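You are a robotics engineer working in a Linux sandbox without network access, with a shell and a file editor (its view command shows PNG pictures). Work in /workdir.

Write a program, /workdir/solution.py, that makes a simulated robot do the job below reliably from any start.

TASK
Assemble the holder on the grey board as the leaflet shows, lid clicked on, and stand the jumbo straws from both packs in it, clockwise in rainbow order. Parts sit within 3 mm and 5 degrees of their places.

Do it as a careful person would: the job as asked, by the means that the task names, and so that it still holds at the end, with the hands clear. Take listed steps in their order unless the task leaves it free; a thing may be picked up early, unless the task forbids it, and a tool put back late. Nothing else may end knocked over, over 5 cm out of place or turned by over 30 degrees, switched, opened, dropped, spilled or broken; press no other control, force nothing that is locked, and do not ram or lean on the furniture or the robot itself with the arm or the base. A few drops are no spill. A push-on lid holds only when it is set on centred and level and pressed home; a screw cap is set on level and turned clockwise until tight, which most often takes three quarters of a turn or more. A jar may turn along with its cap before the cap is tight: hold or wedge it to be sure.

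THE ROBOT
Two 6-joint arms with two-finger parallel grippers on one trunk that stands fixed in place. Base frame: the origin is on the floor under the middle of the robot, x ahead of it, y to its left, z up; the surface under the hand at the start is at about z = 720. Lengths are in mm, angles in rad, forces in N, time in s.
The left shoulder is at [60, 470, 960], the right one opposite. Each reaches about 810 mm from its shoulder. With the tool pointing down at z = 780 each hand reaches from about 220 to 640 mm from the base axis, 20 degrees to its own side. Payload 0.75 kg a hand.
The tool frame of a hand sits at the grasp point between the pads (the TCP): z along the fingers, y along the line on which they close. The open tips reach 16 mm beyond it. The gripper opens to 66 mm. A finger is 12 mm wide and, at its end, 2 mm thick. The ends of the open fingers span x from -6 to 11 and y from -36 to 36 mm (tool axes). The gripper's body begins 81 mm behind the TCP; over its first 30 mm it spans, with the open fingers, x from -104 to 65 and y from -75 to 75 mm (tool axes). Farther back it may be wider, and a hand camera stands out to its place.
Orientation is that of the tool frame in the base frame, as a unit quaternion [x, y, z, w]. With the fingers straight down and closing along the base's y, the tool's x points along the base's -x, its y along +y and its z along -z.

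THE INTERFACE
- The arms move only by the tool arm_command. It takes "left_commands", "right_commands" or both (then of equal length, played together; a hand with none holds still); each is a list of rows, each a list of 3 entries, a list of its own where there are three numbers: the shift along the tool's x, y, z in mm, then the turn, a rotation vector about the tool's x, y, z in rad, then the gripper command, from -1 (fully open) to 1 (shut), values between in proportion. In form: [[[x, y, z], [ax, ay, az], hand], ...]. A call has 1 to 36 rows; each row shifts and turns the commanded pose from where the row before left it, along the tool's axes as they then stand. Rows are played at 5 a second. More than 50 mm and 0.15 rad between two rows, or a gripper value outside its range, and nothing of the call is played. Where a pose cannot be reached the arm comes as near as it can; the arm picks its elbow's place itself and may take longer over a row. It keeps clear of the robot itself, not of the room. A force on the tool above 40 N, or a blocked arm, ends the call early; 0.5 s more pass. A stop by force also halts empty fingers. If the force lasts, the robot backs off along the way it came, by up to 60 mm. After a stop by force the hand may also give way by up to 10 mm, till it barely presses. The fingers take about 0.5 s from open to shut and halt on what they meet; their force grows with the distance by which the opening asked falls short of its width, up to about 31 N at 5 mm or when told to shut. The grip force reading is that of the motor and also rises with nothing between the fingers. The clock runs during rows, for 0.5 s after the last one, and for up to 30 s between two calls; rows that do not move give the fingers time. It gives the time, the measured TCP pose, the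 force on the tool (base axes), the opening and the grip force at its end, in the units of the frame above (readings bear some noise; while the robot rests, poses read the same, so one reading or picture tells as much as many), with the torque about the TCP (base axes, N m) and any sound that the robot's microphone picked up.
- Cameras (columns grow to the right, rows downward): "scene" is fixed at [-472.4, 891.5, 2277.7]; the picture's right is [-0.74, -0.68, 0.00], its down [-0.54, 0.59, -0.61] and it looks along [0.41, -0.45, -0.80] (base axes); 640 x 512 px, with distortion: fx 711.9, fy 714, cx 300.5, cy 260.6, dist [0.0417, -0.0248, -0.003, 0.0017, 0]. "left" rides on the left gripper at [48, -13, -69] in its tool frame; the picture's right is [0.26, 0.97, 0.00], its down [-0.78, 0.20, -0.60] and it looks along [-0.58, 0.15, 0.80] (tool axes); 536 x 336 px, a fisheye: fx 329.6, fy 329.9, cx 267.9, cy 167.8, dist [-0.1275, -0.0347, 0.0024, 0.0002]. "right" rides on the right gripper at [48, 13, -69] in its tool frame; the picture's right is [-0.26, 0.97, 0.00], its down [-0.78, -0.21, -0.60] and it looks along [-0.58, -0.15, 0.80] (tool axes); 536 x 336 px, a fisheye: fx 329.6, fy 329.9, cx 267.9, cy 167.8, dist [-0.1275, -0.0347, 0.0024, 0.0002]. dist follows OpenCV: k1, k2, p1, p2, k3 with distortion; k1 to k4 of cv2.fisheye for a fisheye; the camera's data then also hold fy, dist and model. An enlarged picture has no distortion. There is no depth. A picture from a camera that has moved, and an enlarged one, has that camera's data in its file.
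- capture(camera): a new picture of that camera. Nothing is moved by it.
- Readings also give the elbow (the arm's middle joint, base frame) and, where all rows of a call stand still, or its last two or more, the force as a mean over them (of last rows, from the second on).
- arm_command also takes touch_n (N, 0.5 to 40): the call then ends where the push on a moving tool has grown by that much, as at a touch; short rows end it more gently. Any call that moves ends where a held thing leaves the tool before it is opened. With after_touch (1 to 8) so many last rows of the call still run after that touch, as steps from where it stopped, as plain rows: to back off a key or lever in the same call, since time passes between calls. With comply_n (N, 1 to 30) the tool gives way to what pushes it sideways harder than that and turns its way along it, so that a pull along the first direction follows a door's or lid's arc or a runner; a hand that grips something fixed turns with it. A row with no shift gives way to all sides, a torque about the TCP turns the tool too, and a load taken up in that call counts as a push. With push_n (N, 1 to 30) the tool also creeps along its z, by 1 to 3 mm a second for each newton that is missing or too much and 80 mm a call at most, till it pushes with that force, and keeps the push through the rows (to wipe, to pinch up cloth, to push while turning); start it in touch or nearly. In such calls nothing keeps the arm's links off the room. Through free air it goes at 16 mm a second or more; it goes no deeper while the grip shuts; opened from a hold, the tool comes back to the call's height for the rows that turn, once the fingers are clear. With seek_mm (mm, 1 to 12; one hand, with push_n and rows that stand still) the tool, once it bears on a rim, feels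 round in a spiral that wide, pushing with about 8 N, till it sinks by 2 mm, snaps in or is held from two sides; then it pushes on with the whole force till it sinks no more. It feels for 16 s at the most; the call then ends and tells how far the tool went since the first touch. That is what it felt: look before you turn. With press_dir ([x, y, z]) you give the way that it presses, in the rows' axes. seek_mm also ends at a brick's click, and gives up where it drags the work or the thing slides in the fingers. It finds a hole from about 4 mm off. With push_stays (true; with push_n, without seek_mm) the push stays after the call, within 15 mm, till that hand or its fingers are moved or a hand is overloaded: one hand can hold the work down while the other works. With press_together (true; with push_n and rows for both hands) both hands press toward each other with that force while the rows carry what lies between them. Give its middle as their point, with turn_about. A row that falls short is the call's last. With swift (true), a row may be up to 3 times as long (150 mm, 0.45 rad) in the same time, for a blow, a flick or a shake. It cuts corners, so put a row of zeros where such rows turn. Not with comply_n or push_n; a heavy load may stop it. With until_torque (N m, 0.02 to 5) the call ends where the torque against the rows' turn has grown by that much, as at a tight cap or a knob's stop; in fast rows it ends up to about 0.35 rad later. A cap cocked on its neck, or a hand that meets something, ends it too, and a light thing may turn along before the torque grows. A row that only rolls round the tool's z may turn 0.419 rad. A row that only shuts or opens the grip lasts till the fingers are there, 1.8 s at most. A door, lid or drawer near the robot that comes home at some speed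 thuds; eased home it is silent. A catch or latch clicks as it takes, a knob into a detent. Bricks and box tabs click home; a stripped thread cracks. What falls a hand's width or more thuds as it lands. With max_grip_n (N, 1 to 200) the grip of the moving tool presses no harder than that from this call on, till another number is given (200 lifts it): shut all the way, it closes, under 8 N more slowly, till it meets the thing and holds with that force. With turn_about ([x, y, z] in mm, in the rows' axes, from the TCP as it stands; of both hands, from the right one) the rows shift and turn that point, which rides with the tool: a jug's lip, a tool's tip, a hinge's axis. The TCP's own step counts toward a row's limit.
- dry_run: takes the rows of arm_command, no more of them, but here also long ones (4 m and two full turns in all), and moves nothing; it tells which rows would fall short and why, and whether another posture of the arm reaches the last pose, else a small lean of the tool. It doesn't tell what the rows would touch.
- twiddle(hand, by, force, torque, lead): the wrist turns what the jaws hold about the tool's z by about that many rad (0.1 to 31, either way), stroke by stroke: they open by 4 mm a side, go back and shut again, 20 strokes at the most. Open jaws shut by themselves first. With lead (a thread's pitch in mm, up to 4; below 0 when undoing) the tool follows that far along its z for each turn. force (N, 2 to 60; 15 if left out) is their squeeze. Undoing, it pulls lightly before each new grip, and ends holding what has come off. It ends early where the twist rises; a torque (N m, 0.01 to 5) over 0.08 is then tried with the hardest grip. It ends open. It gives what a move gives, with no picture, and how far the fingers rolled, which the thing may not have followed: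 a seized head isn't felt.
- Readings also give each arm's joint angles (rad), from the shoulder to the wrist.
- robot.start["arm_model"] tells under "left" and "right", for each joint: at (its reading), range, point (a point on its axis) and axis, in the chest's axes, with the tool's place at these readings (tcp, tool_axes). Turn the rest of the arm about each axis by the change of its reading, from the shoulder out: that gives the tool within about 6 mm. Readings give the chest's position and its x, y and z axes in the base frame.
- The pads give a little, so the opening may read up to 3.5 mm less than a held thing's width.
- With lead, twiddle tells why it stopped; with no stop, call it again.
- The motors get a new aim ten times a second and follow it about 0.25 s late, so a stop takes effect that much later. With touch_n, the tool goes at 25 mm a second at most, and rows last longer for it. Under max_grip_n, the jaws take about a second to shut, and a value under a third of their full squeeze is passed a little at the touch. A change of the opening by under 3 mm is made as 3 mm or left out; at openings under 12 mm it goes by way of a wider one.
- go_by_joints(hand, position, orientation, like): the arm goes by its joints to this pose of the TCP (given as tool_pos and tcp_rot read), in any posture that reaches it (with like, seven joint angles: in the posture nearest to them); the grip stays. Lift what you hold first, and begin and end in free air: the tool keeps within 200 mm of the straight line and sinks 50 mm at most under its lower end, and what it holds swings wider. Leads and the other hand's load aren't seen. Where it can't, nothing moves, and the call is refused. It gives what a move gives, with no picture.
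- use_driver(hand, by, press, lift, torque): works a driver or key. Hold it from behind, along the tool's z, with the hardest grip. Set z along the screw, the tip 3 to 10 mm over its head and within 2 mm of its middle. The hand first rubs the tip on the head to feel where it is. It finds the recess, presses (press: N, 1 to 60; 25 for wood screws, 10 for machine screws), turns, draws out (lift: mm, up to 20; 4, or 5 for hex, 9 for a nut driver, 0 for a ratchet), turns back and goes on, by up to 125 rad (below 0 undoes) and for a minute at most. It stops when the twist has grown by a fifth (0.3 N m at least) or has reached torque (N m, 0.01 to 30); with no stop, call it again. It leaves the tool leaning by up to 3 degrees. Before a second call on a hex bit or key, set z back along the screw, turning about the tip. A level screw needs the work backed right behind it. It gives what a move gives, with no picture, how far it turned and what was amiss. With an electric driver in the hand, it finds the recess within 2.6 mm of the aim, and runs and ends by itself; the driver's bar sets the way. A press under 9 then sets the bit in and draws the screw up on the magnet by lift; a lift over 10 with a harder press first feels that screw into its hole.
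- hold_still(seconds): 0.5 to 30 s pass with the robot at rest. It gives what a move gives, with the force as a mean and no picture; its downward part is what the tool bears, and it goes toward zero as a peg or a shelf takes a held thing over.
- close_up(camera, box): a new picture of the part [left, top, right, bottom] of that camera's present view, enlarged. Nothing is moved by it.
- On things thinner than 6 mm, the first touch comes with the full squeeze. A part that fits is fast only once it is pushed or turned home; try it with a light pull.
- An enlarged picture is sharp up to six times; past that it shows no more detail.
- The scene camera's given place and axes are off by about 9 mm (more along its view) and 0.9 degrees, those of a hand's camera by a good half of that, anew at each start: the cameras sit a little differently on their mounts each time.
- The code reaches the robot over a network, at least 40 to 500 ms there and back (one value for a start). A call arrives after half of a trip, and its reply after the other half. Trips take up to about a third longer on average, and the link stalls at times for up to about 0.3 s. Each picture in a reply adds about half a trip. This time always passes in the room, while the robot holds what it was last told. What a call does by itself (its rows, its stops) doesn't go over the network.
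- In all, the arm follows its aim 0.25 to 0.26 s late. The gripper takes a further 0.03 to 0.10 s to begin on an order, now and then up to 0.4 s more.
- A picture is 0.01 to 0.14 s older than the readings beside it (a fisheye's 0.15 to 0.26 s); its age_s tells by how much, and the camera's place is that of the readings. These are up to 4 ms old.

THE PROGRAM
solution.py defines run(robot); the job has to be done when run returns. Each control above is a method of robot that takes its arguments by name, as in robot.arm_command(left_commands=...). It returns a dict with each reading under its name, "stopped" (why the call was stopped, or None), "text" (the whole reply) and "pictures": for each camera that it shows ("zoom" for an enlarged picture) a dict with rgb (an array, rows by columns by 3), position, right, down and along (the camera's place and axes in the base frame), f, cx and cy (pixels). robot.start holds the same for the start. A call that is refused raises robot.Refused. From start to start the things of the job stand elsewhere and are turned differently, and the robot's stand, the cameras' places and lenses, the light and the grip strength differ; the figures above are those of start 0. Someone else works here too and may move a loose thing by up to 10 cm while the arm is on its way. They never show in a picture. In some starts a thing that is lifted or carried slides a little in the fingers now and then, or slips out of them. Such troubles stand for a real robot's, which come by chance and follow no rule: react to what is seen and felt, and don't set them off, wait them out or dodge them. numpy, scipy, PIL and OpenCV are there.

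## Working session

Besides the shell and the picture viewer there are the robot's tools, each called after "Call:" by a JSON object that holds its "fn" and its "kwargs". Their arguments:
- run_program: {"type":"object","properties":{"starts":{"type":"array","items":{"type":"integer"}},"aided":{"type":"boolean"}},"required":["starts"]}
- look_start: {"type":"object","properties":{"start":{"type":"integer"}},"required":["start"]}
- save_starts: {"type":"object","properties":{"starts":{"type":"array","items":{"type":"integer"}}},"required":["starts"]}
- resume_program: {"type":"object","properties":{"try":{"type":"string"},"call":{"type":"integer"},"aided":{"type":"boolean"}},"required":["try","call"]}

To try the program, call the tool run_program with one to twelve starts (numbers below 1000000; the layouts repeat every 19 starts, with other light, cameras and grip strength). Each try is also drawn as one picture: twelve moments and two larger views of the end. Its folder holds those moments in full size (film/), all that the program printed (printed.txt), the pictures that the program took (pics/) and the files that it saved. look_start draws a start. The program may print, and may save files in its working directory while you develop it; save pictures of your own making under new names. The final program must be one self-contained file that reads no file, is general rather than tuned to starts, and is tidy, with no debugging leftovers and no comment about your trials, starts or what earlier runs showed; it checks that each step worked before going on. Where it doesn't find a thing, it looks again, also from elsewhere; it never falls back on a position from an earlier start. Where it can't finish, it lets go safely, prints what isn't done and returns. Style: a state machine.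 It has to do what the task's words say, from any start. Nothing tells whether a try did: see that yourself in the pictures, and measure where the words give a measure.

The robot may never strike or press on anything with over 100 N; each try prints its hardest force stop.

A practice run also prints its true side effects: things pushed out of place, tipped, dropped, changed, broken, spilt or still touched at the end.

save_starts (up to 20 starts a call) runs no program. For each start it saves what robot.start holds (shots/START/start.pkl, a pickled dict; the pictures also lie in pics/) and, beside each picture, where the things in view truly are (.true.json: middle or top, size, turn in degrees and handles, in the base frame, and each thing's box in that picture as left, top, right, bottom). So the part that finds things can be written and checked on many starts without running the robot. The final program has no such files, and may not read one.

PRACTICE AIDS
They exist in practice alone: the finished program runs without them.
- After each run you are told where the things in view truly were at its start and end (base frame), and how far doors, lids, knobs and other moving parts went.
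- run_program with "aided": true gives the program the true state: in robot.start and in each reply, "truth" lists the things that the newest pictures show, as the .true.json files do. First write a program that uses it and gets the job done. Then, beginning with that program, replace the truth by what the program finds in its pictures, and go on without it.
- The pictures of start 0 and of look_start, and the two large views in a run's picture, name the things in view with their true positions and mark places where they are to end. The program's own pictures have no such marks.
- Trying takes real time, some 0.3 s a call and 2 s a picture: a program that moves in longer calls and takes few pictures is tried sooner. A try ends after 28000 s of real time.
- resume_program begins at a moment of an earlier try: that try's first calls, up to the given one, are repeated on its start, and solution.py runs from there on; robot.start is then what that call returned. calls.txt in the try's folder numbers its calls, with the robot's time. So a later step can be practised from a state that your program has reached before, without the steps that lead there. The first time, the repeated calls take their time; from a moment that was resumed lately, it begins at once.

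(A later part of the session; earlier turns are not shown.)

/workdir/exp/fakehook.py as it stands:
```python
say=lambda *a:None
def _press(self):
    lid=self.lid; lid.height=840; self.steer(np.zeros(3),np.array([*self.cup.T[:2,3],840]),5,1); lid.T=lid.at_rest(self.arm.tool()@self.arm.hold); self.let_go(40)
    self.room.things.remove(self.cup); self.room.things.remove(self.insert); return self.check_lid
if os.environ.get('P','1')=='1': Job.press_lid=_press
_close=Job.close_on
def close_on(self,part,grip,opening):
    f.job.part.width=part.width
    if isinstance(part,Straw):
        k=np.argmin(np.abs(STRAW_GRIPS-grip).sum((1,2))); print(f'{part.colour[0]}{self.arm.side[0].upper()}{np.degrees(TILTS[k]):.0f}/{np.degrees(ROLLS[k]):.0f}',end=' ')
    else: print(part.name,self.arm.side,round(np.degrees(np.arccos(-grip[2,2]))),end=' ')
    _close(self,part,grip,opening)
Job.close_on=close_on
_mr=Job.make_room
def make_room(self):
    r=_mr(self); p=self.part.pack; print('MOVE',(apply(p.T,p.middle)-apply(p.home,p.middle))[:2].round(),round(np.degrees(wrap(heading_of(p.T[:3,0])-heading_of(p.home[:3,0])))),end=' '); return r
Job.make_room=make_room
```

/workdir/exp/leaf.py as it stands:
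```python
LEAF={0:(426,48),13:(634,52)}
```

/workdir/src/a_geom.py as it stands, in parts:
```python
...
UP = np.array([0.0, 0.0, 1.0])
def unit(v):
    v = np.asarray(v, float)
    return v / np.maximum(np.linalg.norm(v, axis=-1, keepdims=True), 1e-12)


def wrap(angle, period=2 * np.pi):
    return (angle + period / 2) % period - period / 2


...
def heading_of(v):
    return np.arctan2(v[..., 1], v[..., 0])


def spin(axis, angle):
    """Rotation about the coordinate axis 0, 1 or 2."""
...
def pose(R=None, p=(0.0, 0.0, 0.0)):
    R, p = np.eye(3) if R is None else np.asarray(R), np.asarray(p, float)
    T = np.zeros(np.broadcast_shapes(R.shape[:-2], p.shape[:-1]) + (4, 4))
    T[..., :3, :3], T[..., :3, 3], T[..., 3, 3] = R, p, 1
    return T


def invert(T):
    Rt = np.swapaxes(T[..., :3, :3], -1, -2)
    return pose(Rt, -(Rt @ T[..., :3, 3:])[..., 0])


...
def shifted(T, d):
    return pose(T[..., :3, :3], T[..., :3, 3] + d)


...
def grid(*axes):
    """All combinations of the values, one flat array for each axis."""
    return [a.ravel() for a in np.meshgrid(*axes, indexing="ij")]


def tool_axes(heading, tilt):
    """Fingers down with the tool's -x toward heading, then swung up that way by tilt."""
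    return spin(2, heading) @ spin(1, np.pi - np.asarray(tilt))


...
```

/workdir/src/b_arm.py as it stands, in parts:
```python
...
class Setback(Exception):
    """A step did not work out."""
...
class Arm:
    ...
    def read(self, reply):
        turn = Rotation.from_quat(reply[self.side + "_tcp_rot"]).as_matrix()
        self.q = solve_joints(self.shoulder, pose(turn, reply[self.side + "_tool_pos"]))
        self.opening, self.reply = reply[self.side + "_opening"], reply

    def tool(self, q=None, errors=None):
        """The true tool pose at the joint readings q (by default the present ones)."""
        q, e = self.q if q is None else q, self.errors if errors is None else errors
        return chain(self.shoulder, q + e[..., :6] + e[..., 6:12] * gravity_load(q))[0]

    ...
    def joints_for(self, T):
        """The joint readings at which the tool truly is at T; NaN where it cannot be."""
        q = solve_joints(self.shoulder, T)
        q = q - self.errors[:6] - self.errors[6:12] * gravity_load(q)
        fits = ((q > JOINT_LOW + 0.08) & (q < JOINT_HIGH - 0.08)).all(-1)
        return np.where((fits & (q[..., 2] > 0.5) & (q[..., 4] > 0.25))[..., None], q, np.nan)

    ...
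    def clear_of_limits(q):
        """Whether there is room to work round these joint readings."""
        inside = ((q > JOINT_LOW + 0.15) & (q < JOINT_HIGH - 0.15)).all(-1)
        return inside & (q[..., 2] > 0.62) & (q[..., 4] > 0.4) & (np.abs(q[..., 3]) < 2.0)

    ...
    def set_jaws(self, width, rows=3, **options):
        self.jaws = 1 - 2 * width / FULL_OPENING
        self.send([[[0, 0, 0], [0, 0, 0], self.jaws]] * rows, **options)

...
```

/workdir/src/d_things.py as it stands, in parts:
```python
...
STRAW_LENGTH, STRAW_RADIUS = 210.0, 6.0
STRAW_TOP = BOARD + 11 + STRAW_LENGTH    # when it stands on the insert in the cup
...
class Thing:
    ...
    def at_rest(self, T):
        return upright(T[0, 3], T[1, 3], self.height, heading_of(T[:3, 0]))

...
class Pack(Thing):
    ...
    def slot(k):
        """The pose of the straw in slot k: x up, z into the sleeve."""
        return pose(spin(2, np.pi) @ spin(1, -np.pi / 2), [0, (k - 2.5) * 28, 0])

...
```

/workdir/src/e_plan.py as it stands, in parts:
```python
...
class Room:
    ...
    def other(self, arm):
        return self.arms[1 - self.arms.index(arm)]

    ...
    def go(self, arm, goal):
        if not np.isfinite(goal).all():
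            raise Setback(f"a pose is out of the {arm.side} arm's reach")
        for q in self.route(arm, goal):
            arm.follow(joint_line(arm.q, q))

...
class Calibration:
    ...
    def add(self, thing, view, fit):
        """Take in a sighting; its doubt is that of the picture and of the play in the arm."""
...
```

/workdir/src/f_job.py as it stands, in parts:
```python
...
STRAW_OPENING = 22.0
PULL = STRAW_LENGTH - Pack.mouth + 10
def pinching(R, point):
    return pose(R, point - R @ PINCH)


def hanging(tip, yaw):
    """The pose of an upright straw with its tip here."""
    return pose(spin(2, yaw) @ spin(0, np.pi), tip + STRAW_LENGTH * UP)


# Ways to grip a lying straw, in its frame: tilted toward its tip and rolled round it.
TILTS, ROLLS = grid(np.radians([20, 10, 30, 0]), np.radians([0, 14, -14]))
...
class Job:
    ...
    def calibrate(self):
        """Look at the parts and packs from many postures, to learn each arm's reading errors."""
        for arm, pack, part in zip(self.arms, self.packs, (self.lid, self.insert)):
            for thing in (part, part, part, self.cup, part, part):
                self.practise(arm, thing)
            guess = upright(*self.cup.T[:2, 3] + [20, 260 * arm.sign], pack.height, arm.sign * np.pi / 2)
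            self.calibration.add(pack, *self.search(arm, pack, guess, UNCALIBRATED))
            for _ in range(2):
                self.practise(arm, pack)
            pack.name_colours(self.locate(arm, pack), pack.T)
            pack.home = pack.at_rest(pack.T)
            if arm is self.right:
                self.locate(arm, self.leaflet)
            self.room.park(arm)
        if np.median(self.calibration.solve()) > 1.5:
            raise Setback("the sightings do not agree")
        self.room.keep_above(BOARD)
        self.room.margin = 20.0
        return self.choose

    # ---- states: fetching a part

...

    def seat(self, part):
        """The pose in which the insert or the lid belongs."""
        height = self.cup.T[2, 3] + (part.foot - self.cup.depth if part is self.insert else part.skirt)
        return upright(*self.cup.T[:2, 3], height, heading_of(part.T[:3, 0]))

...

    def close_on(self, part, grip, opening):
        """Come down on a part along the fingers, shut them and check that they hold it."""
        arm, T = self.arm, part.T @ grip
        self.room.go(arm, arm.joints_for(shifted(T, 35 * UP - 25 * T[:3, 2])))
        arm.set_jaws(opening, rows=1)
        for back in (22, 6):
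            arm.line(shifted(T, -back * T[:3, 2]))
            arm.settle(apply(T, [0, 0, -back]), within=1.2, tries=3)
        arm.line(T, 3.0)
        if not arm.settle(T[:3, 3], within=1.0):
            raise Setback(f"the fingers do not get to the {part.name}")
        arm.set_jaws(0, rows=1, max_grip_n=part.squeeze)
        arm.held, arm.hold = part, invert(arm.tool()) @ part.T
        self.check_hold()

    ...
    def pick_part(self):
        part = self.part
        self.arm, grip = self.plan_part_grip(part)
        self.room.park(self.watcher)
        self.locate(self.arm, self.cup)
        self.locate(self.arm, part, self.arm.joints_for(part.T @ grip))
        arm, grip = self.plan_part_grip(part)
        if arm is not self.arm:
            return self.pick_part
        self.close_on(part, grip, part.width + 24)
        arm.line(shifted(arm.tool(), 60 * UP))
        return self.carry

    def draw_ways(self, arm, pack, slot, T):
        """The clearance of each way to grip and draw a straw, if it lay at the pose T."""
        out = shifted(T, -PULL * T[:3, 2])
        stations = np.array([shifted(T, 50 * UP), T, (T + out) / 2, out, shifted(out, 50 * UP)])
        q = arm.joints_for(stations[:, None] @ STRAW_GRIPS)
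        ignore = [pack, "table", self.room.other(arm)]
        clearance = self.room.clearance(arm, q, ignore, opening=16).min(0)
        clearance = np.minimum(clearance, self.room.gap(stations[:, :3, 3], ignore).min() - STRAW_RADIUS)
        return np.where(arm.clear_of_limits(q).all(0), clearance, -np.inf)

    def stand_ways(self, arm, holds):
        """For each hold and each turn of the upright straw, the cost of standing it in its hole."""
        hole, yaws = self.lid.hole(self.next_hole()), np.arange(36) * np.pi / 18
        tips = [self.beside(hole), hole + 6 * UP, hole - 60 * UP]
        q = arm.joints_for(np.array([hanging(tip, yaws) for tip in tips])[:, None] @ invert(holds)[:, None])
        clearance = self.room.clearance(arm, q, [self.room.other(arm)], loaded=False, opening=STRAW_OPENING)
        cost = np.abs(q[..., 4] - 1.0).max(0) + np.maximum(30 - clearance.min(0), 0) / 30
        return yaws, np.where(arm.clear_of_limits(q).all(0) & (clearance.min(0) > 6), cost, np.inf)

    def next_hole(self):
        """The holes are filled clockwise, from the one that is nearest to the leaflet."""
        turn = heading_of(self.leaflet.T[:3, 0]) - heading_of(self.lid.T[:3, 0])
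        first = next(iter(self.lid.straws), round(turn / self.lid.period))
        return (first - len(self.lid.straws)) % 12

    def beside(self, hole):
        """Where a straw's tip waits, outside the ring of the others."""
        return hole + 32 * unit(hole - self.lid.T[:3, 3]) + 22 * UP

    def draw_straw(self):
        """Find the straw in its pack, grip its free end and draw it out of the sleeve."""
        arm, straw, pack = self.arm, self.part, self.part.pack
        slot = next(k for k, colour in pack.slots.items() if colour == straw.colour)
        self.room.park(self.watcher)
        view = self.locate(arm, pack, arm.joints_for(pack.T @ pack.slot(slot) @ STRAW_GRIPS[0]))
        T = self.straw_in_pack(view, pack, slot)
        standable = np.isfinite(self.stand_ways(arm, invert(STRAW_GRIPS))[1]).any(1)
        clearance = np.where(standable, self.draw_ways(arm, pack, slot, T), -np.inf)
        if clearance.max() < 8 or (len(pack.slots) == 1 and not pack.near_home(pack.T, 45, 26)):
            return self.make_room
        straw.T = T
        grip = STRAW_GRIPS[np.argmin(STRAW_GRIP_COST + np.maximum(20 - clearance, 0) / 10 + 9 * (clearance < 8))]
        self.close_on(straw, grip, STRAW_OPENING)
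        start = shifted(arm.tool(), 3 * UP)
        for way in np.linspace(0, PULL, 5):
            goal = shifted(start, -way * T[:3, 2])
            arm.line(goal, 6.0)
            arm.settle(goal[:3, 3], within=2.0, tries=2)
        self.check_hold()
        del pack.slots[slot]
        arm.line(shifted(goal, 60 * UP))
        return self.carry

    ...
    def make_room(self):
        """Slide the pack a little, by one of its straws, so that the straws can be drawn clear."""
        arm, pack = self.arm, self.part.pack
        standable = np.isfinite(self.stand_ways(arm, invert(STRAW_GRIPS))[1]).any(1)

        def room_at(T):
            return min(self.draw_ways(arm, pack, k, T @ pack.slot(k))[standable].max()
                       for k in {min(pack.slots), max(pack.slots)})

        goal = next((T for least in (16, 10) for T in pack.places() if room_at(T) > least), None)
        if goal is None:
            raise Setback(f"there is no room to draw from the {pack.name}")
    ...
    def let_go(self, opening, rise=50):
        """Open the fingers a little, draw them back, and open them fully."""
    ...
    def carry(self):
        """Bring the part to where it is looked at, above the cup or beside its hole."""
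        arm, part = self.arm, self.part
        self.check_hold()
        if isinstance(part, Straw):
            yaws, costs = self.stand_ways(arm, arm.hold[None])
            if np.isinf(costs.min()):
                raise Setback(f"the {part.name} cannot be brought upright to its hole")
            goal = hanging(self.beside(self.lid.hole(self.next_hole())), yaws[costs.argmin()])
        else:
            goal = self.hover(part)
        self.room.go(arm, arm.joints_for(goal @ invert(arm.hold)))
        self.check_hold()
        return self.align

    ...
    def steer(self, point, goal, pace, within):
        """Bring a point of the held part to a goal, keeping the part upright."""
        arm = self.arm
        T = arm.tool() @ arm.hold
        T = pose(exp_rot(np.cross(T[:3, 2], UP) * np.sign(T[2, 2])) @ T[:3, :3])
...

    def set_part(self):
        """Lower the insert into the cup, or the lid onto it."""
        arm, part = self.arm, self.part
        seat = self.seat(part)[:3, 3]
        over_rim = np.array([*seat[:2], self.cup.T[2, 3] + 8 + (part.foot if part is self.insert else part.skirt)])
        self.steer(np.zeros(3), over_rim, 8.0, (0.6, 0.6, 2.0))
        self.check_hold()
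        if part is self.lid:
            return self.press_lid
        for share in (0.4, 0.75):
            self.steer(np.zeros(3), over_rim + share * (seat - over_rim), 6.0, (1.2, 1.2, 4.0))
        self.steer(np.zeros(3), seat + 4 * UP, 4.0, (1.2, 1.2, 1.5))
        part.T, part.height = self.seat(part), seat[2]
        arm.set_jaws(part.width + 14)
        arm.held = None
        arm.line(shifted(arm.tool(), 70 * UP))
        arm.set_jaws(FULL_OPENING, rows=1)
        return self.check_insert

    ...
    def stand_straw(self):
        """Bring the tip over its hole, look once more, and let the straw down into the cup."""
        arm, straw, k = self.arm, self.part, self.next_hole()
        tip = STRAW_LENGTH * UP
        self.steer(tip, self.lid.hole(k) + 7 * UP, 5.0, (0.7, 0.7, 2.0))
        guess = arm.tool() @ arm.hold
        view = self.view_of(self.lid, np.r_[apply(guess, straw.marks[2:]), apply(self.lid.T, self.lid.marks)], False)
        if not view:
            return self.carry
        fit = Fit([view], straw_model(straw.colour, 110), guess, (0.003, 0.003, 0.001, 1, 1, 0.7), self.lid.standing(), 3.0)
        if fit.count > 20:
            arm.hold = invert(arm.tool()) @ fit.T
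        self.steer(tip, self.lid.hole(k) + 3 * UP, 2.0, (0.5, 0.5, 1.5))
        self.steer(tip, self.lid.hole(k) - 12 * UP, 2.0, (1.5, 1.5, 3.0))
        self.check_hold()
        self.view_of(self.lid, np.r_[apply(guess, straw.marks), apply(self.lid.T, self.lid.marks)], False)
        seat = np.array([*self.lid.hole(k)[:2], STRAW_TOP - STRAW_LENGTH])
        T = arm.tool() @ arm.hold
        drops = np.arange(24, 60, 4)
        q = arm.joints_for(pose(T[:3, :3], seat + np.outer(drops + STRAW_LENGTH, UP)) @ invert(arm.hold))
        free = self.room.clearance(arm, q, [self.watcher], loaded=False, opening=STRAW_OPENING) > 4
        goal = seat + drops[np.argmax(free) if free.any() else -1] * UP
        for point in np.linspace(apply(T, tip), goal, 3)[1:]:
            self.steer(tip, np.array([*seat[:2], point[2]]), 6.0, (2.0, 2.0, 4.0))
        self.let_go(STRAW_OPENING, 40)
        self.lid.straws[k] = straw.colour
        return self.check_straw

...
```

```bash
cd /workdir; python - <<'EOF'
s=open('src/f_job.py').read()
def rep(a,b):
    global s
    assert a in s,a
    s=s.replace(a,b)
a=s.index("    def seat(self, part):"); b=s.index("    def close_on(self")
s=s[:a]+'''    def stops(self):
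        """Where the part is looked at, where it is about to go in, and where it is let go."""
        part = self.part
        if isinstance(part, Straw):
            hole = self.lid.hole(self.next_hole())
            tips = [hole + 32 * unit(hole - self.lid.T[:3, 3]) + 22 * UP, hole + 7 * UP, hole - 60 * UP]
            return np.array(tips) + STRAW_LENGTH * UP
        heights = (26, 8, part.foot - self.cup.depth + 2) if part is self.insert else (24, 8, -part.foot)
        return self.cup.T[:3, 3] + np.outer(np.add(heights, part.foot), UP)

    def ways_in(self, arm, holds):
        """The part's upright poses at its stops for each turn, and their cost for each hold."""
        part = self.part
        if isinstance(part, Straw):
            turns, axes = np.zeros(36), spin(2, np.arange(36) * np.pi / 18) @ spin(0, np.pi)
        else:
            turns = np.arange(-3, 4) * np.pi / 6
            axes = spin(2, part.yaw + wrap(heading_of(part.T[:3, 0]) - part.yaw, np.pi / 6) * 0 + turns)
        poses = pose(axes, self.stops()[:, None])
        q = arm.joints_for(poses[:, None] @ invert(holds)[:, None])
        clearance = self.room.clearance(arm, q, [self.room.other(arm), part], loaded=False,
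                                        opening=part.width + 10).min(0)
        cost = 0.5 * np.abs(q[..., 4] - 1.0).max(0) + np.maximum(25 - clearance, 0) / 50 + 0.5 * np.abs(turns)
        return poses, np.where(arm.clear_of_limits(q).all(0) & (clearance > 2), cost, np.inf)

    def plan_part_grip(self):
        """The arm, and the tool's pose in the part's frame, with which it is best taken to the cup."""
        part = self.part
        heading, tilt = grid(np.arange(12) * np.pi / 6, np.radians(np.arange(0, 46, 5)))
        grips, costs = pinching(tool_axes(heading, tilt), part.handle * UP), []
        for arm in self.arms:
            q = arm.joints_for(np.array([part.T, shifted(part.T, 60 * UP)])[:, None] @ grips)
            clearance = self.room.clearance(arm, q, [part, "table", self.room.other(arm)]).min(0)
            cost = np.where(arm.clear_of_limits(q).all(0) & (clearance > 6),
                            2 * tilt + 0.1 * np.abs(q[0, :, 5]) + np.maximum(25 - clearance, 0) / 50, np.inf)
            if np.isfinite(cost).any():
                cost[np.isfinite(cost)] += self.ways_in(arm, invert(grips[np.isfinite(cost)]))[1].min(1)
            costs.append(cost - 0.1 * (arm is self.arm))
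        side, best = np.unravel_index(np.argmin(costs), np.shape(costs))
        if np.isinf(costs[side][best]):
            raise Setback(f"neither arm can take the {part.name} to the cup")
        return self.arms[side], grips[best]

'''+s[b:]
rep("part.yaw + wrap(heading_of(part.T[:3, 0]) - part.yaw, np.pi / 6) * 0 + turns","part.yaw + turns")
rep("        self.room.margin = 20.0\n","        self.room.margin = 20.0\n        for part in (self.insert, self.lid):\n            part.yaw = heading_of(part.T[:3, 0])\n")
rep("self.plan_part_grip(part)","self.plan_part_grip()")
a=s.index("    def stand_ways(self"); b=s.index("    def next_hole(self")
s=s[:a]+s[b:]
a=s.index("    def beside(self"); b=s.index("    def draw_straw(self")
s=s[:a]+s[b:]
rep("self.stand_ways(","self.ways_in(")
rep("self.draw_ways(arm, pack, slot, T)","self.draw_ways(T)")
rep("self.draw_ways(arm, pack, k, T @ pack.slot(k))","self.draw_ways(T @ pack.slot(k))")
rep("    def draw_ways(self, arm, pack, slot, T):","    def draw_ways(self, T):")
rep("        out = shifted(T, -PULL","        arm, pack = self.arm, self.part.pack\n        out = shifted(T, -PULL")
a=s.index("        if isinstance(part, Straw):\n            yaws, costs"); b=s.index("        self.room.go(arm, arm.joints_for(goal @ invert(arm.hold)))")
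s=s[:a]+'''        poses, costs = self.ways_in(arm, arm.hold[None])
        if np.isinf(costs.min()):
            raise Setback(f"the {part.name} cannot be brought upright to its place")
        goal = poses[0, costs.argmin()]
'''+s[b:]
rep('''        seat = self.seat(part)[:3, 3]
        over_rim = np.array([*seat[:2], self.cup.T[2, 3] + 8 + (part.foot if part is self.insert else part.skirt)])
''','''        _, over_rim, seat = self.stops()
''')
rep('''        self.steer(np.zeros(3), seat + 4 * UP, 4.0, (1.2, 1.2, 1.5))
        part.T, part.height = self.seat(part), seat[2]
        arm.set_jaws(part.width + 14)
''','''        self.steer(np.zeros(3), self.lowest(seat - 7 * UP), 4.0, (1.2, 1.2, 1.5))
        part.height = self.cup.height - self.cup.depth + part.foot
        part.T = part.at_rest(arm.tool() @ arm.hold)
        arm.set_jaws(part.width + 10)
''')
rep('''    def set_part(self):''','''    def lowest(self, point):
        """The lowest place of the held part, from this point up, at which the hand can let go."""
        arm, places = self.arm, point + np.outer(np.arange(0, 40, 2), UP)
        q = arm.joints_for(pose((arm.tool() @ arm.hold)[:3, :3], places) @ invert(arm.hold))
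        free = self.room.clearance(arm, q, [self.watcher], loaded=False, opening=self.part.width + 10) > 2
        return places[np.argmax(free) if free.any() else -1]

    def set_part(self):''')
a=s.index("        seat = np.array([*self.lid.hole(k)[:2], STRAW_TOP"); b=s.index("        self.let_go(STRAW_OPENING, 40)")
s=s[:a]+'''        goal = self.lowest(np.array([*self.lid.hole(k)[:2], STRAW_TOP + 20])) - tip + 3 * UP
        for point in np.linspace(self.lid.hole(k), goal, 3)[1:]:
            self.steer(tip, point, 6.0, (2.0, 2.0, 3.0))
'''+s[b:]
a=s.index("def hanging(tip, yaw):"); b=s.index("# Ways to grip a lying straw")
s=s[:a]+s[b:]
open('src/f_job.py','w').write(s)
s=open('src/d_things.py').read()
s=s.replace("skirt","foot")
open('src/d_things.py','w').write(s)
EOF
export OMP_NUM_THREADS=1 OPENBLAS_NUM_THREADS=1; (timeout 560 python exp/fake.py 13 1 2 3 4 5 6 8 9 > /tmp/f1.txt 2>&1 &  timeout 560 python exp/fake.py 10 11 12 14 15 16 17 18 > /tmp/f2.txt 2>&1; wait); cat /tmp/f1.txt /tmp/f2.txt | grep -v '^  File\|^    \|^Trace\|^$\|^Setback'
```

```text
   SETBACK insert neither arm can take the insert to the cup
13 76 calls 33 pics 646 rows 13 s
insert right 30 lid left 0 rL0/0    SETBACK red straw of the right pack there is no room to draw from the right pack
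1 170 calls 50 pics 1340 rows 19 s
insert left 30 lid left 5 rL0/0 rR20/0 oL0/0 oR10/14 yL20/0 yR10/0 gL0/0 gR20/0 bL10/0 bR20/0 pL20/0 pR10/14 2 537 calls 115 pics 3594 rows 27 s
insert right 0 lid left 0 rL20/0    SETBACK red straw of the right pack there is no room to draw from the right pack
3 170 calls 50 pics 1277 rows 25 s
insert right 15 lid left 30 pL20/0 MOVE [-20.  20.] -12 rL10/0 rR10/0 oL10/-14 bR20/0 MOVE [-20.   0.] 9 oR10/14 yL20/0 yR10/0 gL0/0 gR20/0 pL20/0 MOVE [-20.  20.] -12 pL20/0 MOVE [-20.  20.] -12 pL20/0 MOVE [-20.  20.] -12 pL20/0 MOVE [-20.  20.] -12 pL20/0 MOVE [-20.  20.] -12 pL20/0 MOVE [-20.  20.] -12 pL20/0 MOVE [-20.  20.] -12 pL20/0 MOVE [-20.  20.] -12 pL20/0 MOVE [-20.  20.] -12 pL20/0 MOVE [-20.  20.] -12 pL20/0 MOVE [-20.  20.] -12 pL20/0 MOVE [-20.  20.] -12 pL20/0 MOVE [-20.  20.] -12 pL20/0 MOVE [-20.  20.] -12 pL20/0 MOVE [-20.  20.] -12 pL20/0 MOVE [-20.  20.] -12 pL20/0 MOVE [-20.  20.] -12 pL20/0 MOVE [-20.  20.] -12 pL20/0 MOVE [-20.  20.] -12 pL20/0 MOVE [-20.  20.] -12 pL20/0 MOVE [-20.  20.] -12 pL20/0 MOVE [-20.  20.] -12 pL20/0 MOVE [-20.  20.] -12 pL20/0 MOVE [-20.  20.] -12 pL20/0 MOVE [-20.  20.] -12 pL20/0 MOVE [-20.  20.] -12 pL20/0 MOVE [-20.  20.] -12 pL20/0 MOVE [-20.  20.] -12 pL20/0 MOVE [-20.  20.] -12 pL20/0 MOVE [-20.  20.] -12 pL20/0 MOVE [-20.  20.] -12 pL20/0 MOVE [-20.  20.] -12 pL20/0 MOVE [-20.  20.] -12 pL20/0 MOVE [-20.  20.] -12 pL20/0 MOVE [-20.  20.] -12 pL20/0 MOVE [-20.  20.] -12 pL20/0 MOVE [-20.  20.] -12 pL20/0 MOVE [-20.  20.] -12 pL20/0 MOVE [-20.  20.] -12 pL20/0 MOVE [-20.  20.] -12 pL20/0 MOVE [-20.  20.] -12 pL20/0 MOVE [-20.  20.] -12 pL20/0 MOVE [-20.  20.] -12 pL20/0 MOVE [-20.  20.] -12 pL20/0 MOVE [-20.  20.] -12 pL20/0 MOVE [-20.  20.] -12 pL20/0 MOVE [-20.  20.] -12 pL20/0 MOVE [-20.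  20.] -12 pL20/0 MOVE [-20.  20.] -12 pL20/0 MOVE [-20.  20.] -12 pL20/0 MOVE [-20.  20.] -12 pL20/0 MOVE [-20.  20.] -12 pL20/0 MOVE [-20.  20.] -12 pL20/0 MOVE [-20.  20.] -12 pL20/0 MOVE [-20.  20.] -12 pL20/0 MOVE [-20.  20.] -12 pL20/0 MOVE [-20.  20.] -12 pL20/0 MOVE [-20.  20.] -12 pL20/0 MOVE [-20.  20.] -12 pL20/0 MOVE [-20.  20.] -12 pL20/0 MOVE [-20.  20.] -12 pL20/0 MOVE [-20.  20.] -12 pL20/0 MOVE [-20.  20.] -12 pL20/0 MOVE [-20.  20.] -12 pL20/0 MOVE [-20.  20.] -12 pL20/0 MOVE [-20.  20.] -12 pL20/0 MOVE [-20.  20.] -12 pL20/0 MOVE [-20.  20.] -12 pL20/0 MOVE [-20.  20.] -12 pL20/0 MOVE [-20.  20.] -12 pL20/0 MOVE [-20.  20.] -12 pL20/0 MOVE [-20.  20.] -12 pL20/0 MOVE [-20.  20.] -12 pL20/0 MOVE [-20.  20.] -12 pL20/0 MOVE [-20.  20.] -12 pL20/0 MOVE [-20.  20.] -12 pL20/0 MOVE [-20.  20.] -12 pL20/0 MOVE [-20.  20.] -12 pL20/0 MOVE [-20.  20.] -12 pL20/0 MOVE [-20.  20.] -12 pL20/0 MOVE [-20.  20.] -12 pL20/0 MOVE [-20.  20.] -12 pL20/0 MOVE [-20.  20.] -12 pL20/0 MOVE [-20.  20.] -12 pL20/0 MOVE [-20.  20.] -12 pL20/0 MOVE [-20.  20.] -12 pL20/0 MOVE [-20.  20.] -12 pL20/0 MOVE [-20.  20.] -12 pL20/0 MOVE [-20.  20.] -12 pL20/0 MOVE [-20.  20.] -12 pL20/0 MOVE [-20.  20.] -12 pL20/0 MOVE [-20.  20.] -12 pL20/0 MOVE [-20.  20.] -12 pL20/0 MOVE [-20.  20.] -12 pL20/0 MOVE [-20.  20.] -12 pL20/0 MOVE [-20.  20.] -12 pL20/0 MOVE [-20.  20.] -12 pL20/0 MOVE [-20.  20.] -12 pL20/0 MOVE [-20.  20.] -12 pL20/0 MOVE [-20.  20.] -12 pL20/0 MOVE [-20.  20.] -12 pL20/0 MOVE [-20.  20.] -12 pL20/0 MOVE [-20.  20.] -12 pL20/0 MOVE [-20.  20.] -12 pL20/0 MOVE [-20.  20.] -12 pL20/0 MOVE [-20.  20.] -12 pL20/0 MOVE [-20.  20.] -12 pL20/0 MOVE [-20.  20.] -12 pL20/0 MOVE [-20.  20.] -12 pL20/0 MOVE [-20.  20.] -12 pL20/0 MOVE [-20.  20.] -12 pL20/0 MOVE [-20.  20.] -12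 pL20/0 MOVE [-20.  20.] -12 pL20/0 MOVE [-20.  20.] -12 pL20/0 MOVE [-20.  20.] -12 pL20/0 MOVE [-20.  20.] -12 pL20/0 MOVE [-20.  20.] -12 pL20/0 MOVE [-20.  20.] -12 pL20/0 MOVE [-20.  20.] -12 pL20/0 MOVE [-20.  20.] -12 pL20/0 MOVE [-20.  20.] -12 pL20/0 MOVE [-20.  20.] -12 pL20/0 MOVE [-20.  20.] -12 pL20/0 MOVE [-20.  20.] -12 pL20/0 MOVE [-20.  20.] -12 pL20/0 MOVE [-20.  20.] -12 pL20/0 MOVE [-20.  20.] -12 pL20/0 MOVE [-20.  20.] -12 pL20/0 MOVE [-20.  20.] -12 pL20/0 MOVE [-20.  20.] -12 pL20/0 MOVE [-20.  20.] -12 pL20/0 MOVE [-20.  20.] -12 pL20/0 MOVE [-20.  20.] -12 pL20/0 MOVE [-20.  20.] -12 pL20/0 MOVE [-20.  20.] -12 pL20/0 MOVE [-20.  20.] -12 pL20/0 MOVE [-20.  20.] -12 pL20/0 MOVE [-20.  20.] -12 pL20/0 MOVE [-20.  20.] -12 pL20/0 MOVE [-20.  20.] -12 pL20/0 MOVE [-20.  20.] -12 pL20/0 MOVE [-20.  20.] -12 pL20/0 MOVE [-20.  20.] -12 pL20/0 MOVE [-20.  20.] -12 pL20/0 MOVE [-20.  20.] -12 pL20/0 MOVE [-20.  20.] -12 pL20/0 MOVE [-20.  20.] -12 pL20/0 MOVE [-20.  20.] -12 pL20/0 MOVE [-20.  20.] -12 pL20/0 MOVE [-20.  20.] -12 pL20/0 MOVE [-20.  20.] -12 pL20/0 MOVE [-20.  20.] -12 pL20/0 MOVE [-20.  20.] -12 pL20/0 MOVE [-20.  20.] -12 pL20/0 MOVE [-20.  20.] -12 pL20/0 MOVE [-20.  20.] -12 pL20/0 MOVE [-20.  20.] -12 pL20/0 MOVE [-20.  20.] -12 pL20/0 MOVE [-20.  20.] -12 pL20/0 MOVE [-20.  20.] -12 pL20/0 MOVE [-20.  20.] -12 pL20/0 MOVE [-20.  20.] -12 pL20/0 MOVE [-20.  20.] -12 pL20/0 MOVE [-20.  20.] -12 pL20/0 MOVE [-20.  20.] -12 pL20/0 MOVE [-20.  20.] -12 pL20/0 MOVE [-20.  20.] -12 pL20/0 MOVE [-20.  20.] -12 pL20/0 MOVE [-20.  20.] -12 pL20/0 MOVE [-20.  20.] -12 pL20/0 MOVE [-20.  20.] -12 pL20/0 MOVE [-20.  20.] -12 pL20/0 MOVE [-20.  20.] -12 pL20/0 MOVE [-20.  20.] -12 pL20/0 MOVE [-20.  20.] -12 pL20/0 MOVE [-20.  20.] -12 pL20/0 MOVE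 [-20.  20.] -12 pL20/0 MOVE [-20.  20.] -12 pL20/0 MOVE [-20.  20.] -12 pL20/0 MOVE [-20.  20.] -12 pL20/0 MOVE [-20.  20.] -12 pL20/0 MOVE [-20.  20.] -12 pL20/0 MOVE [-20.  20.] -12 pL20/0 MOVE [-20.  20.] -12 pL20/0 MOVE [-20.  20.] -12 pL20/0 MOVE [-20.  20.] -12 pL20/0 MOVE [-20.  20.] -12 pL20/0 MOVE [-20.  20.] -12 pL20/0 MOVE [-20.  20.] -12 pL20/0 MOVE [-20.  20.] -12 pL20/0 MOVE [-20.  20.] -12 pL20/0 MOVE [-20.  20.] -12 pL20/0 MOVE [-20.  20.] -12 pL20/0 MOVE [-20.  20.] -12 pL20/0 MOVE [-20.  20.] -12 pL20/0 MOVE [-20.  20.] -12 pL20/0 MOVE [-20.  20.] -12 pL20/0 MOVE [-20.  20.] -12 pL20/0 MOVE [-20.  20.] -12 pL20/0 MOVE [-20.  20.] -12 pL20/0 MOVE [-20.  20.] -12 pL20/0 MOVE [-20.  20.] -12 pL20/0 MOVE [-20.  20.] -12 pL20/0 MOVE [-20.  20.] -12 pL20/0 MOVE [-20.  20.] -12 pL20/0 MOVE [-20.  20.] -12 pL20/0 MOVE [-20.  20.] -12 pL20/0 MOVE [-20.  20.] -12 pL20/0 MOVE [-20.  20.] -12 pL20/0 MOVE [-20.  20.] -12 pL20/0 MOVE [-20.  20.] -12 pL20/0 MOVE [-20.  20.] -12 pL20/0 MOVE [-20.  20.] -12 pL20/0 MOVE [-20.  20.] -12 pL20/0 MOVE [-20.  20.] -12 pL20/0 MOVE [-20.  20.] -12 pL20/0 MOVE [-20.  20.] -12 pL20/0 MOVE [-20.  20.] -12 pL20/0 MOVE [-20.  20.] -12 pL20/0 MOVE [-20.  20.] -12 pL20/0 MOVE [-20.  20.] -12 pL20/0 MOVE [-20.  20.] -12 pL20/0 MOVE [-20.  20.] -12 pL20/0 MOVE [-20.  20.] -12 pL20/0 MOVE [-20.  20.] -12 pL20/0 MOVE [-20.  20.] -12 pL20/0 MOVE [-20.  20.] -12 pL20/0 MOVE [-20.  20.] -12 pL20/0 MOVE [-20.  20.] -12 pL20/0 MOVE [-20.  20.] -12 pL20/0 MOVE [-20.  20.] -12 pL20/0 MOVE [-20.  20.] -12 pL20/0 MOVE [-20.  20.] -12 pL20/0 MOVE [-20.  20.] -12 pL20/0 MOVE [-20.  20.] -12 pL20/0 MOVE [-20.  20.] -12 pL20/0 MOVE [-20.  20.] -12 pL20/0 MOVE [-20.  20.] -12 pL20/0 MOVE [-20.  20.] -12 pL20/0 MOVE [-20.  20.] -12 pL20/0 MOVE [-20.  20.]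 -12 pL20/0 MOVE [-20.  20.] -12 pL20/0 MOVE [-20.  20.] -12 pL20/0 MOVE [-20.  20.] -12 pL20/0 MOVE [-20.  20.] -12 pL20/0 MOVE [-20.  20.] -12 pL20/0 MOVE [-20.  20.] -12 pL20/0 MOVE [-20.  20.] -12 pL20/0 MOVE [-20.  20.] -12 pL20/0 MOVE [-20.  20.] -12 pL20/0 MOVE [-20.  20.] -12 pL20/0 MOVE [-20.  20.] -12 pL20/0 MOVE [-20.  20.] -12 pL20/0 MOVE [-20.  20.] -12 pL20/0 MOVE [-20.  20.] -12 pL20/0 MOVE [-20.  20.] -12 pL20/0 MOVE [-20.  20.] -12 pL20/0 MOVE [-20.  20.] -12 pL20/0 MOVE [-20.  20.] -12 pL20/0 MOVE [-20.  20.] -12 pL20/0 MOVE [-20.  20.] -12 pL20/0 MOVE [-20.  20.] -12 pL20/0 MOVE [-20.  20.] -12 pL20/0 MOVE [-20.  20.] -12 pL20/0 MOVE [-20.  20.] -12 pL20/0 MOVE [-20.  20.] -12 pL20/0 MOVE [-20.  20.] -12 pL20/0 MOVE [-20.  20.] -12 pL20/0 MOVE [-20.  20.] -12 pL20/0 MOVE [-20.  20.] -12 pL20/0 MOVE [-20.  20.] -12 pL20/0 MOVE [-20.  20.] -12 pL20/0 MOVE [-20.  20.] -12 pL20/0 MOVE [-20.  20.] -12 pL20/0 MOVE [-20.  20.] -12 pL20/0 MOVE [-20.  20.] -12 pL20/0 MOVE [-20.  20.] -12 pL20/0 MOVE [-20.  20.] -12 pL20/0 MOVE [-20.  20.] -12 pL20/0 MOVE [-20.  20.] -12 pL20/0 MOVE [-20.  20.] -12 pL20/0 MOVE [-20.  20.] -12 pL20/0 MOVE [-20.  20.] -12 pL20/0 MOVE [-20.  20.] -12 pL20/0 MOVE [-20.  20.] -12 pL20/0 MOVE [-20.  20.] -12 pL20/0 MOVE [-20.  20.] -12 pL20/0 MOVE [-20.  20.] -12 pL20/0 MOVE [-20.  20.] -12 pL20/0 MOVE [-20.  20.] -12 pL20/0 MOVE [-20.  20.] -12 pL20/0 MOVE [-20.  20.] -12 pL20/0 MOVE [-20.  20.] -12 pL20/0 MOVE [-20.  20.] -12 pL20/0 MOVE [-20.  20.] -12 pL20/0 MOVE [-20.  20.] -12 pL20/0 MOVE [-20.  20.] -12 pL20/0 MOVE [-20.  20.] -12 pL20/0 MOVE [-20.  20.] -12 pL20/0 MOVE [-20.  20.] -12 pL20/0 MOVE [-20.  20.] -12 pL20/0 MOVE [-20.  20.] -12 pL20/0 MOVE [-20.  20.] -12 pL20/0 MOVE [-20.  20.] -12 pL20/0 MOVE [-20.  20.] -12 pL20/0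 MOVE [-20.  20.] -12 pL20/0 MOVE [-20.  20.] -12 pL20/0 MOVE [-20.  20.] -12 pL20/0 MOVE [-20.  20.] -12 pL20/0 MOVE [-20.  20.] -12 pL20/0 MOVE [-20.  20.] -12 pL20/0 MOVE [-20.  20.] -12 pL20/0 MOVE [-20.  20.] -12 pL20/0 MOVE [-20.  20.] -12 pL20/0 MOVE [-20.  20.] -12 pL20/0 MOVE [-20.  20.] -12 pL20/0 MOVE [-20.  20.] -12 pL20/0 MOVE [-20.  20.] -12 pL20/0 MOVE [-20.  20.] -12 pL20/0 MOVE [-20.  20.] -12 pL20/0 MOVE [-20.  20.] -12 pL20/0 MOVE [-20.  20.] -12 pL20/0 MOVE [-20.  20.] -12 pL20/0 MOVE [-20.  20.] -12 pL20/0 MOVE [-20.  20.] -12 pL20/0 MOVE [-20.  20.] -12 pL20/0 MOVE [-20.  20.] -12 pL20/0 MOVE [-20.  20.] -12 pL20/0 MOVE [-20.  20.] -12 pL20/0 MOVE [-20.  20.] -12 pL20/0 MOVE [-20.  20.] -12 pL20/0 MOVE [-20.  20.] -12 pL20/0 MOVE [-20.  20.] -12 pL20/0 MOVE [-20.  20.] -12 pL20/0 MOVE [-20.  20.] -12 pL20/0 MOVE [-20.  20.] -12 pL20/0 MOVE [-20.  20.] -12 pL20/0 MOVE [-20.  20.] -12 pL20/0 MOVE [-20.  20.] -12 pL20/0 MOVE [-20.  20.] -12 pL20/0 MOVE [-20.  20.] -12 pL20/0 MOVE [-20.  20.] -12 pL20/0 MOVE [-20.  20.] -12 pL20/0 MOVE [-20.  20.] -12 pL20/0 MOVE [-20.  20.] -12 pL20/0 MOVE [-20.  20.] -12 pL20/0 MOVE [-20.  20.] -12 pL20/0 MOVE [-20.  20.] -12 pL20/0 MOVE [-20.  20.] -12 pL20/0 MOVE [-20.  20.] -12 pL20/0 MOVE [-20.  20.] -12 pL20/0 MOVE [-20.  20.] -12 pL20/0 MOVE [-20.  20.] -12 pL20/0 MOVE [-20.  20.] -12 pL20/0 MOVE [-20.  20.] -12 pL20/0 MOVE [-20.  20.] -12 pL20/0 MOVE [-20.  20.] -12 pL20/0 MOVE [-20.  20.] -12 pL20/0 MOVE [-20.  20.] -12 pL20/0 MOVE [-20.  20.] -12 pL20/0 MOVE [-20.  20.] -12 pL20/0 MOVE [-20.  20.] -12 pL20/0 MOVE [-20.  20.] -12 pL20/0 MOVE [-20.  20.] -12 pL20/0 MOVE [-20.  20.] -12 pL20/0 MOVE [-20.  20.] -12 pL20/0 MOVE [-20.  20.] -12 pL20/0 MOVE [-20.  20.] -12 pL20/0 MOVE [-20.  20.] -12 pL20/0 MOVE [-20.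  20.] -12 pL20/0 MOVE [-20.  20.] -12 pL20/0 MOVE [-20.  20.] -12 pL20/0 MOVE [-20.  20.] -12 pL20/0 MOVE [-20.  20.] -12 pL20/0 MOVE [-20.  20.] -12 pL20/0 MOVE [-20.  20.] -12 pL20/0 MOVE [-20.  20.] -12 pL20/0 MOVE [-20.  20.] -12 pL20/0 MOVE [-20.  20.] -12 pL20/0 MOVE [-20.  20.] -12 pL20/0 MOVE [-20.  20.] -12 pL20/0 MOVE [-20.  20.] -12 pL20/0 MOVE [-20.  20.] -12 pL20/0 MOVE [-20.  20.] -12 pL20/0 MOVE [-20.  20.] -12 pL20/0 MOVE [-20.  20.] -12 pL20/0 MOVE [-20.  20.] -12 pL20/0 MOVE [-20.  20.] -12 pL20/0 MOVE [-20.  20.] -12 pL20/0 MOVE [-20.  20.] -12 pL20/0 MOVE [-20.  20.] -12 pL20/0 MOVE [-20.  20.] -12 pL20/0 MOVE [-20.  20.] -12 pL20/0 MOVE [-20.  20.] -12 pL20/0 MOVE [-20.  20.] -12 pL20/0 MOVE [-20.  20.] -12 pL20/0 MOVE [-20.  20.] -12 pL20/0 MOVE [-20.  20.] -12 pL20/0 MOVE [-20.  20.] -12 pL20/0 MOVE [-20.  20.] -12 pL20/0 MOVE [-20.  20.] -12 pL20/0 MOVE [-20.  20.] -12 pL20/0 MOVE [-20.  20.] -12 pL20/0 MOVE [-20.  20.] -12 pL20/0 MOVE [-20.  20.] -12 pL20/0 MOVE [-20.  20.] -12 pL20/0 MOVE [-20.  20.] -12 pL20/0 MOVE [-20.  20.] -12 pL20/0 MOVE [-20.  20.] -12 pL20/0 MOVE [-20.  20.] -12 pL20/0 MOVE [-20.  20.] -12 pL20/0 MOVE [-20.  20.] -12 pL20/0 MOVE [-20.  20.] -12 pL20/0 MOVE [-20.  20.] -12 pL20/0 MOVE [-20.  20.] -12 pL20/0 MOVE [-20.  20.] -12 pL20/0 MOVE [-20.  20.] -12 pL20/0 MOVE [-20.  20.] -12 pL20/0 MOVE [-20.  20.] -12 pL20/0 MOVE [-20.  20.] -12 pL20/0 MOVE [-20.  20.] -12 pL20/0 MOVE [-20.  20.] -12 pL20/0 MOVE [-20.  20.] -12 pL20/0 MOVE [-20.  20.] -12 pL20/0 MOVE [-20.  20.] -12 pL20/0 MOVE [-20.  20.] -12 pL20/0 MOVE [-20.  20.] -12 pL20/0 MOVE [-20.  20.] -12 pL20/0 MOVE [-20.  20.] -12 pL20/0 MOVE [-20.  20.] -12 pL20/0 MOVE [-20.  20.] -12 pL20/0 MOVE [-20.  20.] -12 pL20/0 MOVE [-20.  20.] -12 pL20/0 MOVE [-20.  20.] -12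 pL20/0 MOVE [-20.  20.] -12 pL20/0 MOVE [-20.  20.] -12 pL20/0 MOVE [-20.  20.] -12 pL20/0 MOVE [-20.  20.] -12 pL20/0 MOVE [-20.  20.] -12 pL20/0 MOVE [-20.  20.] -12 pL20/0 MOVE [-20.  20.] -12 pL20/0 MOVE [-20.  20.] -12 pL20/0 MOVE [-20.  20.] -12 pL20/0 MOVE [-20.  20.] -12 pL20/0 MOVE [-20.  20.] -12 pL20/0 MOVE [-20.  20.] -12 pL20/0 MOVE [-20.  20.] -12 pL20/0 MOVE [-20.  20.] -12 pL20/0 MOVE [-20.  20.] -12 pL20/0 MOVE [-20.  20.] -12 pL20/0 MOVE [-20.  20.] -12 pL20/0 MOVE [-20.  20.] -12 pL20/0 MOVE [-20.  20.] -12 pL20/0 MOVE [-20.  20.] -12 pL20/0 MOVE [-20.  20.] -12 pL20/0 MOVE [-20.  20.] -12 pL20/0 MOVE [-20.  20.] -12 pL20/0 MOVE [-20.  20.] -12 pL20/0 MOVE [-20.  20.] -12 pL20/0 MOVE [-20.  20.] -12 pL20/0 MOVE [-20.  20.] -12 pL20/0 MOVE [-20.  20.] -12 pL20/0 MOVE [-20.  20.] -12 pL20/0 MOVE [-20.  20.] -12 pL20/0 MOVE [-20.  20.] -12 pL20/0 MOVE [-20.  20.] -12 pL20/0 MOVE [-20.  20.] -12 pL20/0 MOVE [-20.  20.] -12 pL20/0 MOVE [-20.  20.] -12 pL20/0 MOVE [-20.  20.] -12 pL20/0 MOVE [-20.  20.] -12 pL20/0 MOVE [-20.  20.] -12 pL20/0 MOVE [-20.  20.] -12 pL20/0 MOVE [-20.  20.] -12 pL20/0 MOVE [-20.  20.] -12 pL20/0 MOVE [-20.  20.] -12 pL20/0 MOVE [-20.  20.] -12 pL20/0 MOVE [-20.  20.] -12 pL20/0 MOVE [-20.  20.] -12 pL20/0 MOVE [-20.  20.] -12 pL20/0 MOVE [-20.  20.] -12 pL20/0 MOVE [-20.  20.] -12 pL20/0 MOVE [-20.  20.] -12 pL20/0 MOVE [-20.  20.] -12 pL20/0 MOVE [-20.  20.] -12 pL20/0 MOVE [-20.  20.] -12 pL20/0 MOVE [-20.  20.] -12 pL20/0 MOVE [-20.  20.] -12 pL20/0 MOVE [-20.  20.] -12 pL20/0 MOVE [-20.  20.] -12 pL20/0 MOVE [-20.  20.] -12 pL20/0 MOVE [-20.  20.] -12 pL20/0 MOVE [-20.  20.] -12 pL20/0 MOVE [-20.  20.] -12 pL20/0 MOVE [-20.  20.] -12 pL20/0 MOVE [-20.  20.] -12 pL20/0 MOVE [-20.  20.] -12 pL20/0 MOVE [-20.  20.] -12 pL20/0 MOVE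 [-20.  20.] -12 pL20/0 MOVE [-20.  20.] -12 pL20/0 MOVE [-20.  20.] -12 pL20/0 MOVE [-20.  20.] -12 pL20/0 MOVE [-20.  20.] -12 pL20/0 MOVE [-20.  20.] -12 pL20/0 MOVE [-20.  20.] -12 pL20/0 MOVE [-20.  20.] -12 pL20/0 MOVE [-20.  20.] -12 pL20/0 MOVE [-20.  20.] -12 pL20/0 MOVE [-20.  20.] -12 pL20/0 MOVE [-20.  20.] -12 pL20/0 MOVE [-20.  20.] -12 pL20/0 MOVE [-20.  20.] -12 pL20/0 MOVE [-20.  20.] -12 pL20/0 MOVE [-20.  20.] -12 pL20/0 MOVE [-20.  20.] -12 pL20/0 MOVE [-20.  20.] -12 pL20/0 MOVE [-20.  20.] -12 pL20/0 MOVE [-20.  20.] -12 pL20/0 MOVE [-20.  20.] -12 pL20/0 MOVE [-20.  20.] -12 pL20/0 MOVE [-20.  20.] -12 pL20/0 MOVE [-20.  20.] -12 pL20/0 MOVE [-20.  20.] -12 pL20/0 MOVE [-20.  20.] -12 pL20/0 MOVE [-20.  20.] -12 pL20/0 MOVE [-20.  20.] -12 pL20/0 MOVE [-20.  20.] -12 pL20/0 MOVE [-20.  20.] -12 pL20/0 MOVE [-20.  20.] -12 pL20/0 MOVE [-20.  20.] -12 pL20/0 MOVE [-20.  20.] -12 pL20/0 MOVE [-20.  20.] -12 pL20/0 MOVE [-20.  20.] -12 pL20/0 MOVE [-20.  20.] -12 pL20/0 MOVE [-20.  20.] -12 pL20/0 MOVE [-20.  20.] -12 pL20/0 MOVE [-20.  20.] -12 pL20/0 MOVE [-20.  20.] -12 pL20/0 MOVE [-20.  20.] -12 pL20/0 MOVE [-20.  20.] -12 pL20/0 MOVE [-20.  20.] -12 pL20/0 MOVE [-20.  20.] -12 pL20/0 MOVE [-20.  20.] -12 pL20/0 MOVE [-20.  20.] -12 pL20/0 MOVE [-20.  20.] -12 pL20/0 MOVE [-20.  20.] -12 pL20/0 MOVE [-20.  20.] -12 pL20/0 MOVE [-20.  20.] -12 pL20/0 MOVE [-20.  20.] -12 pL20/0 MOVE [-20.  20.] -12 pL20/0 MOVE [-20.  20.] -12 pL20/0 MOVE [-20.  20.] -12 pL20/0 MOVE [-20.  20.] -12 pL20/0 MOVE [-20.  20.] -12 pL20/0 MOVE [-20.  20.] -12 pL20/0 MOVE [-20.  20.] -12 pL20/0 MOVE [-20.  20.] -12 pL20/0 MOVE [-20.  20.] -12 pL20/0 MOVE [-20.  20.] -12 pL20/0 MOVE [-20.  20.] -12 pL20/0 MOVE [-20.  20.] -12 pL20/0 MOVE [-20.  20.] -12 pL20/0 MOVE [-20.  20.]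 -12 pL20/0 MOVE [-20.  20.] -12 pL20/0 MOVE [-20.  20.] -12 pL20/0 MOVE [-20.  20.] -12 pL20/0 MOVE [-20.  20.] -12 pL20/0 MOVE [-20.  20.] -12 pL20/0 MOVE [-20.  20.] -12 pL20/0 MOVE [-20.  20.] -12 pL20/0 MOVE [-20.  20.] -12 pL20/0 MOVE [-20.  20.] -12 pL20/0 MOVE [-20.  20.] -12 pL20/0 MOVE [-20.  20.] -12 pL20/0 MOVE [-20.  20.] -12 pL20/0 MOVE [-20.  20.] -12 pL20/0 MOVE [-20.  20.] -12 pL20/0 MOVE [-20.  20.] -12 pL20/0 MOVE [-20.  20.] -12 pL20/0 MOVE [-20.  20.] -12 pL20/0 MOVE   SETBACK None a pose is out of the right arm's reach
10 3 calls 0 pics 3 rows 0 s
insert right 0 lid left 0    SETBACK red straw of the left pack there is no room to draw from the left pack
11 135 calls 44 pics 1070 rows 22 s
insert right 0 lid left 20 rL0/0    SETBACK red straw of the right pack there is no room to draw from the right pack
12 170 calls 50 pics 1278 rows 21 s
insert right 0 lid left 15 rL20/0 rR20/0 oL20/-14 gR20/0 MOVE [-40.   0.] 18 oR10/14 yL20/0 yR20/0 gL10/0 gR20/0 pL20/0 MOVE [-10.   0.] -6 bL20/-14 bR20/0 pL20/0 pR10/0 14 570 calls 119 pics 3732 rows 34 s
insert right 25 lid left 5 rL20/-14 rR10/0 gL20/0 MOVE [-30.  10.] -15 oL20/0 gR20/0 MOVE [-30. -10.] 12 oR10/14 yL20/0 yR20/0 gL20/0 gR20/0 bL20/-14 bR20/0 pL20/0 pR10/0 15 573 calls 119 pics 3745 rows 33 s
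insert right 0 lid right 5 rL20/0 MOVE [-30.  10.] -18 rL20/0 rR0/0 oL20/0    SETBACK orange straw of the right pack there is no room to draw from the right pack
16 255 calls 64 pics 1771 rows 32 s
insert right 20 lid left 10 rL10/-14 rR10/0 pL20/0 MOVE [-20.  10.] -15 oL10/0 bR20/0 MOVE [-30.   0.] 12 oR10/14 yL20/0 yR20/0 gL20/0 gR20/0 bL20/-14 bR20/0 pL20/0 pR10/0 17 567 calls 119 pics 3774 rows 33 s
   SETBACK None a pose is out of the right arm's reach
18 3 calls 0 pics 3 rows 0 s
```

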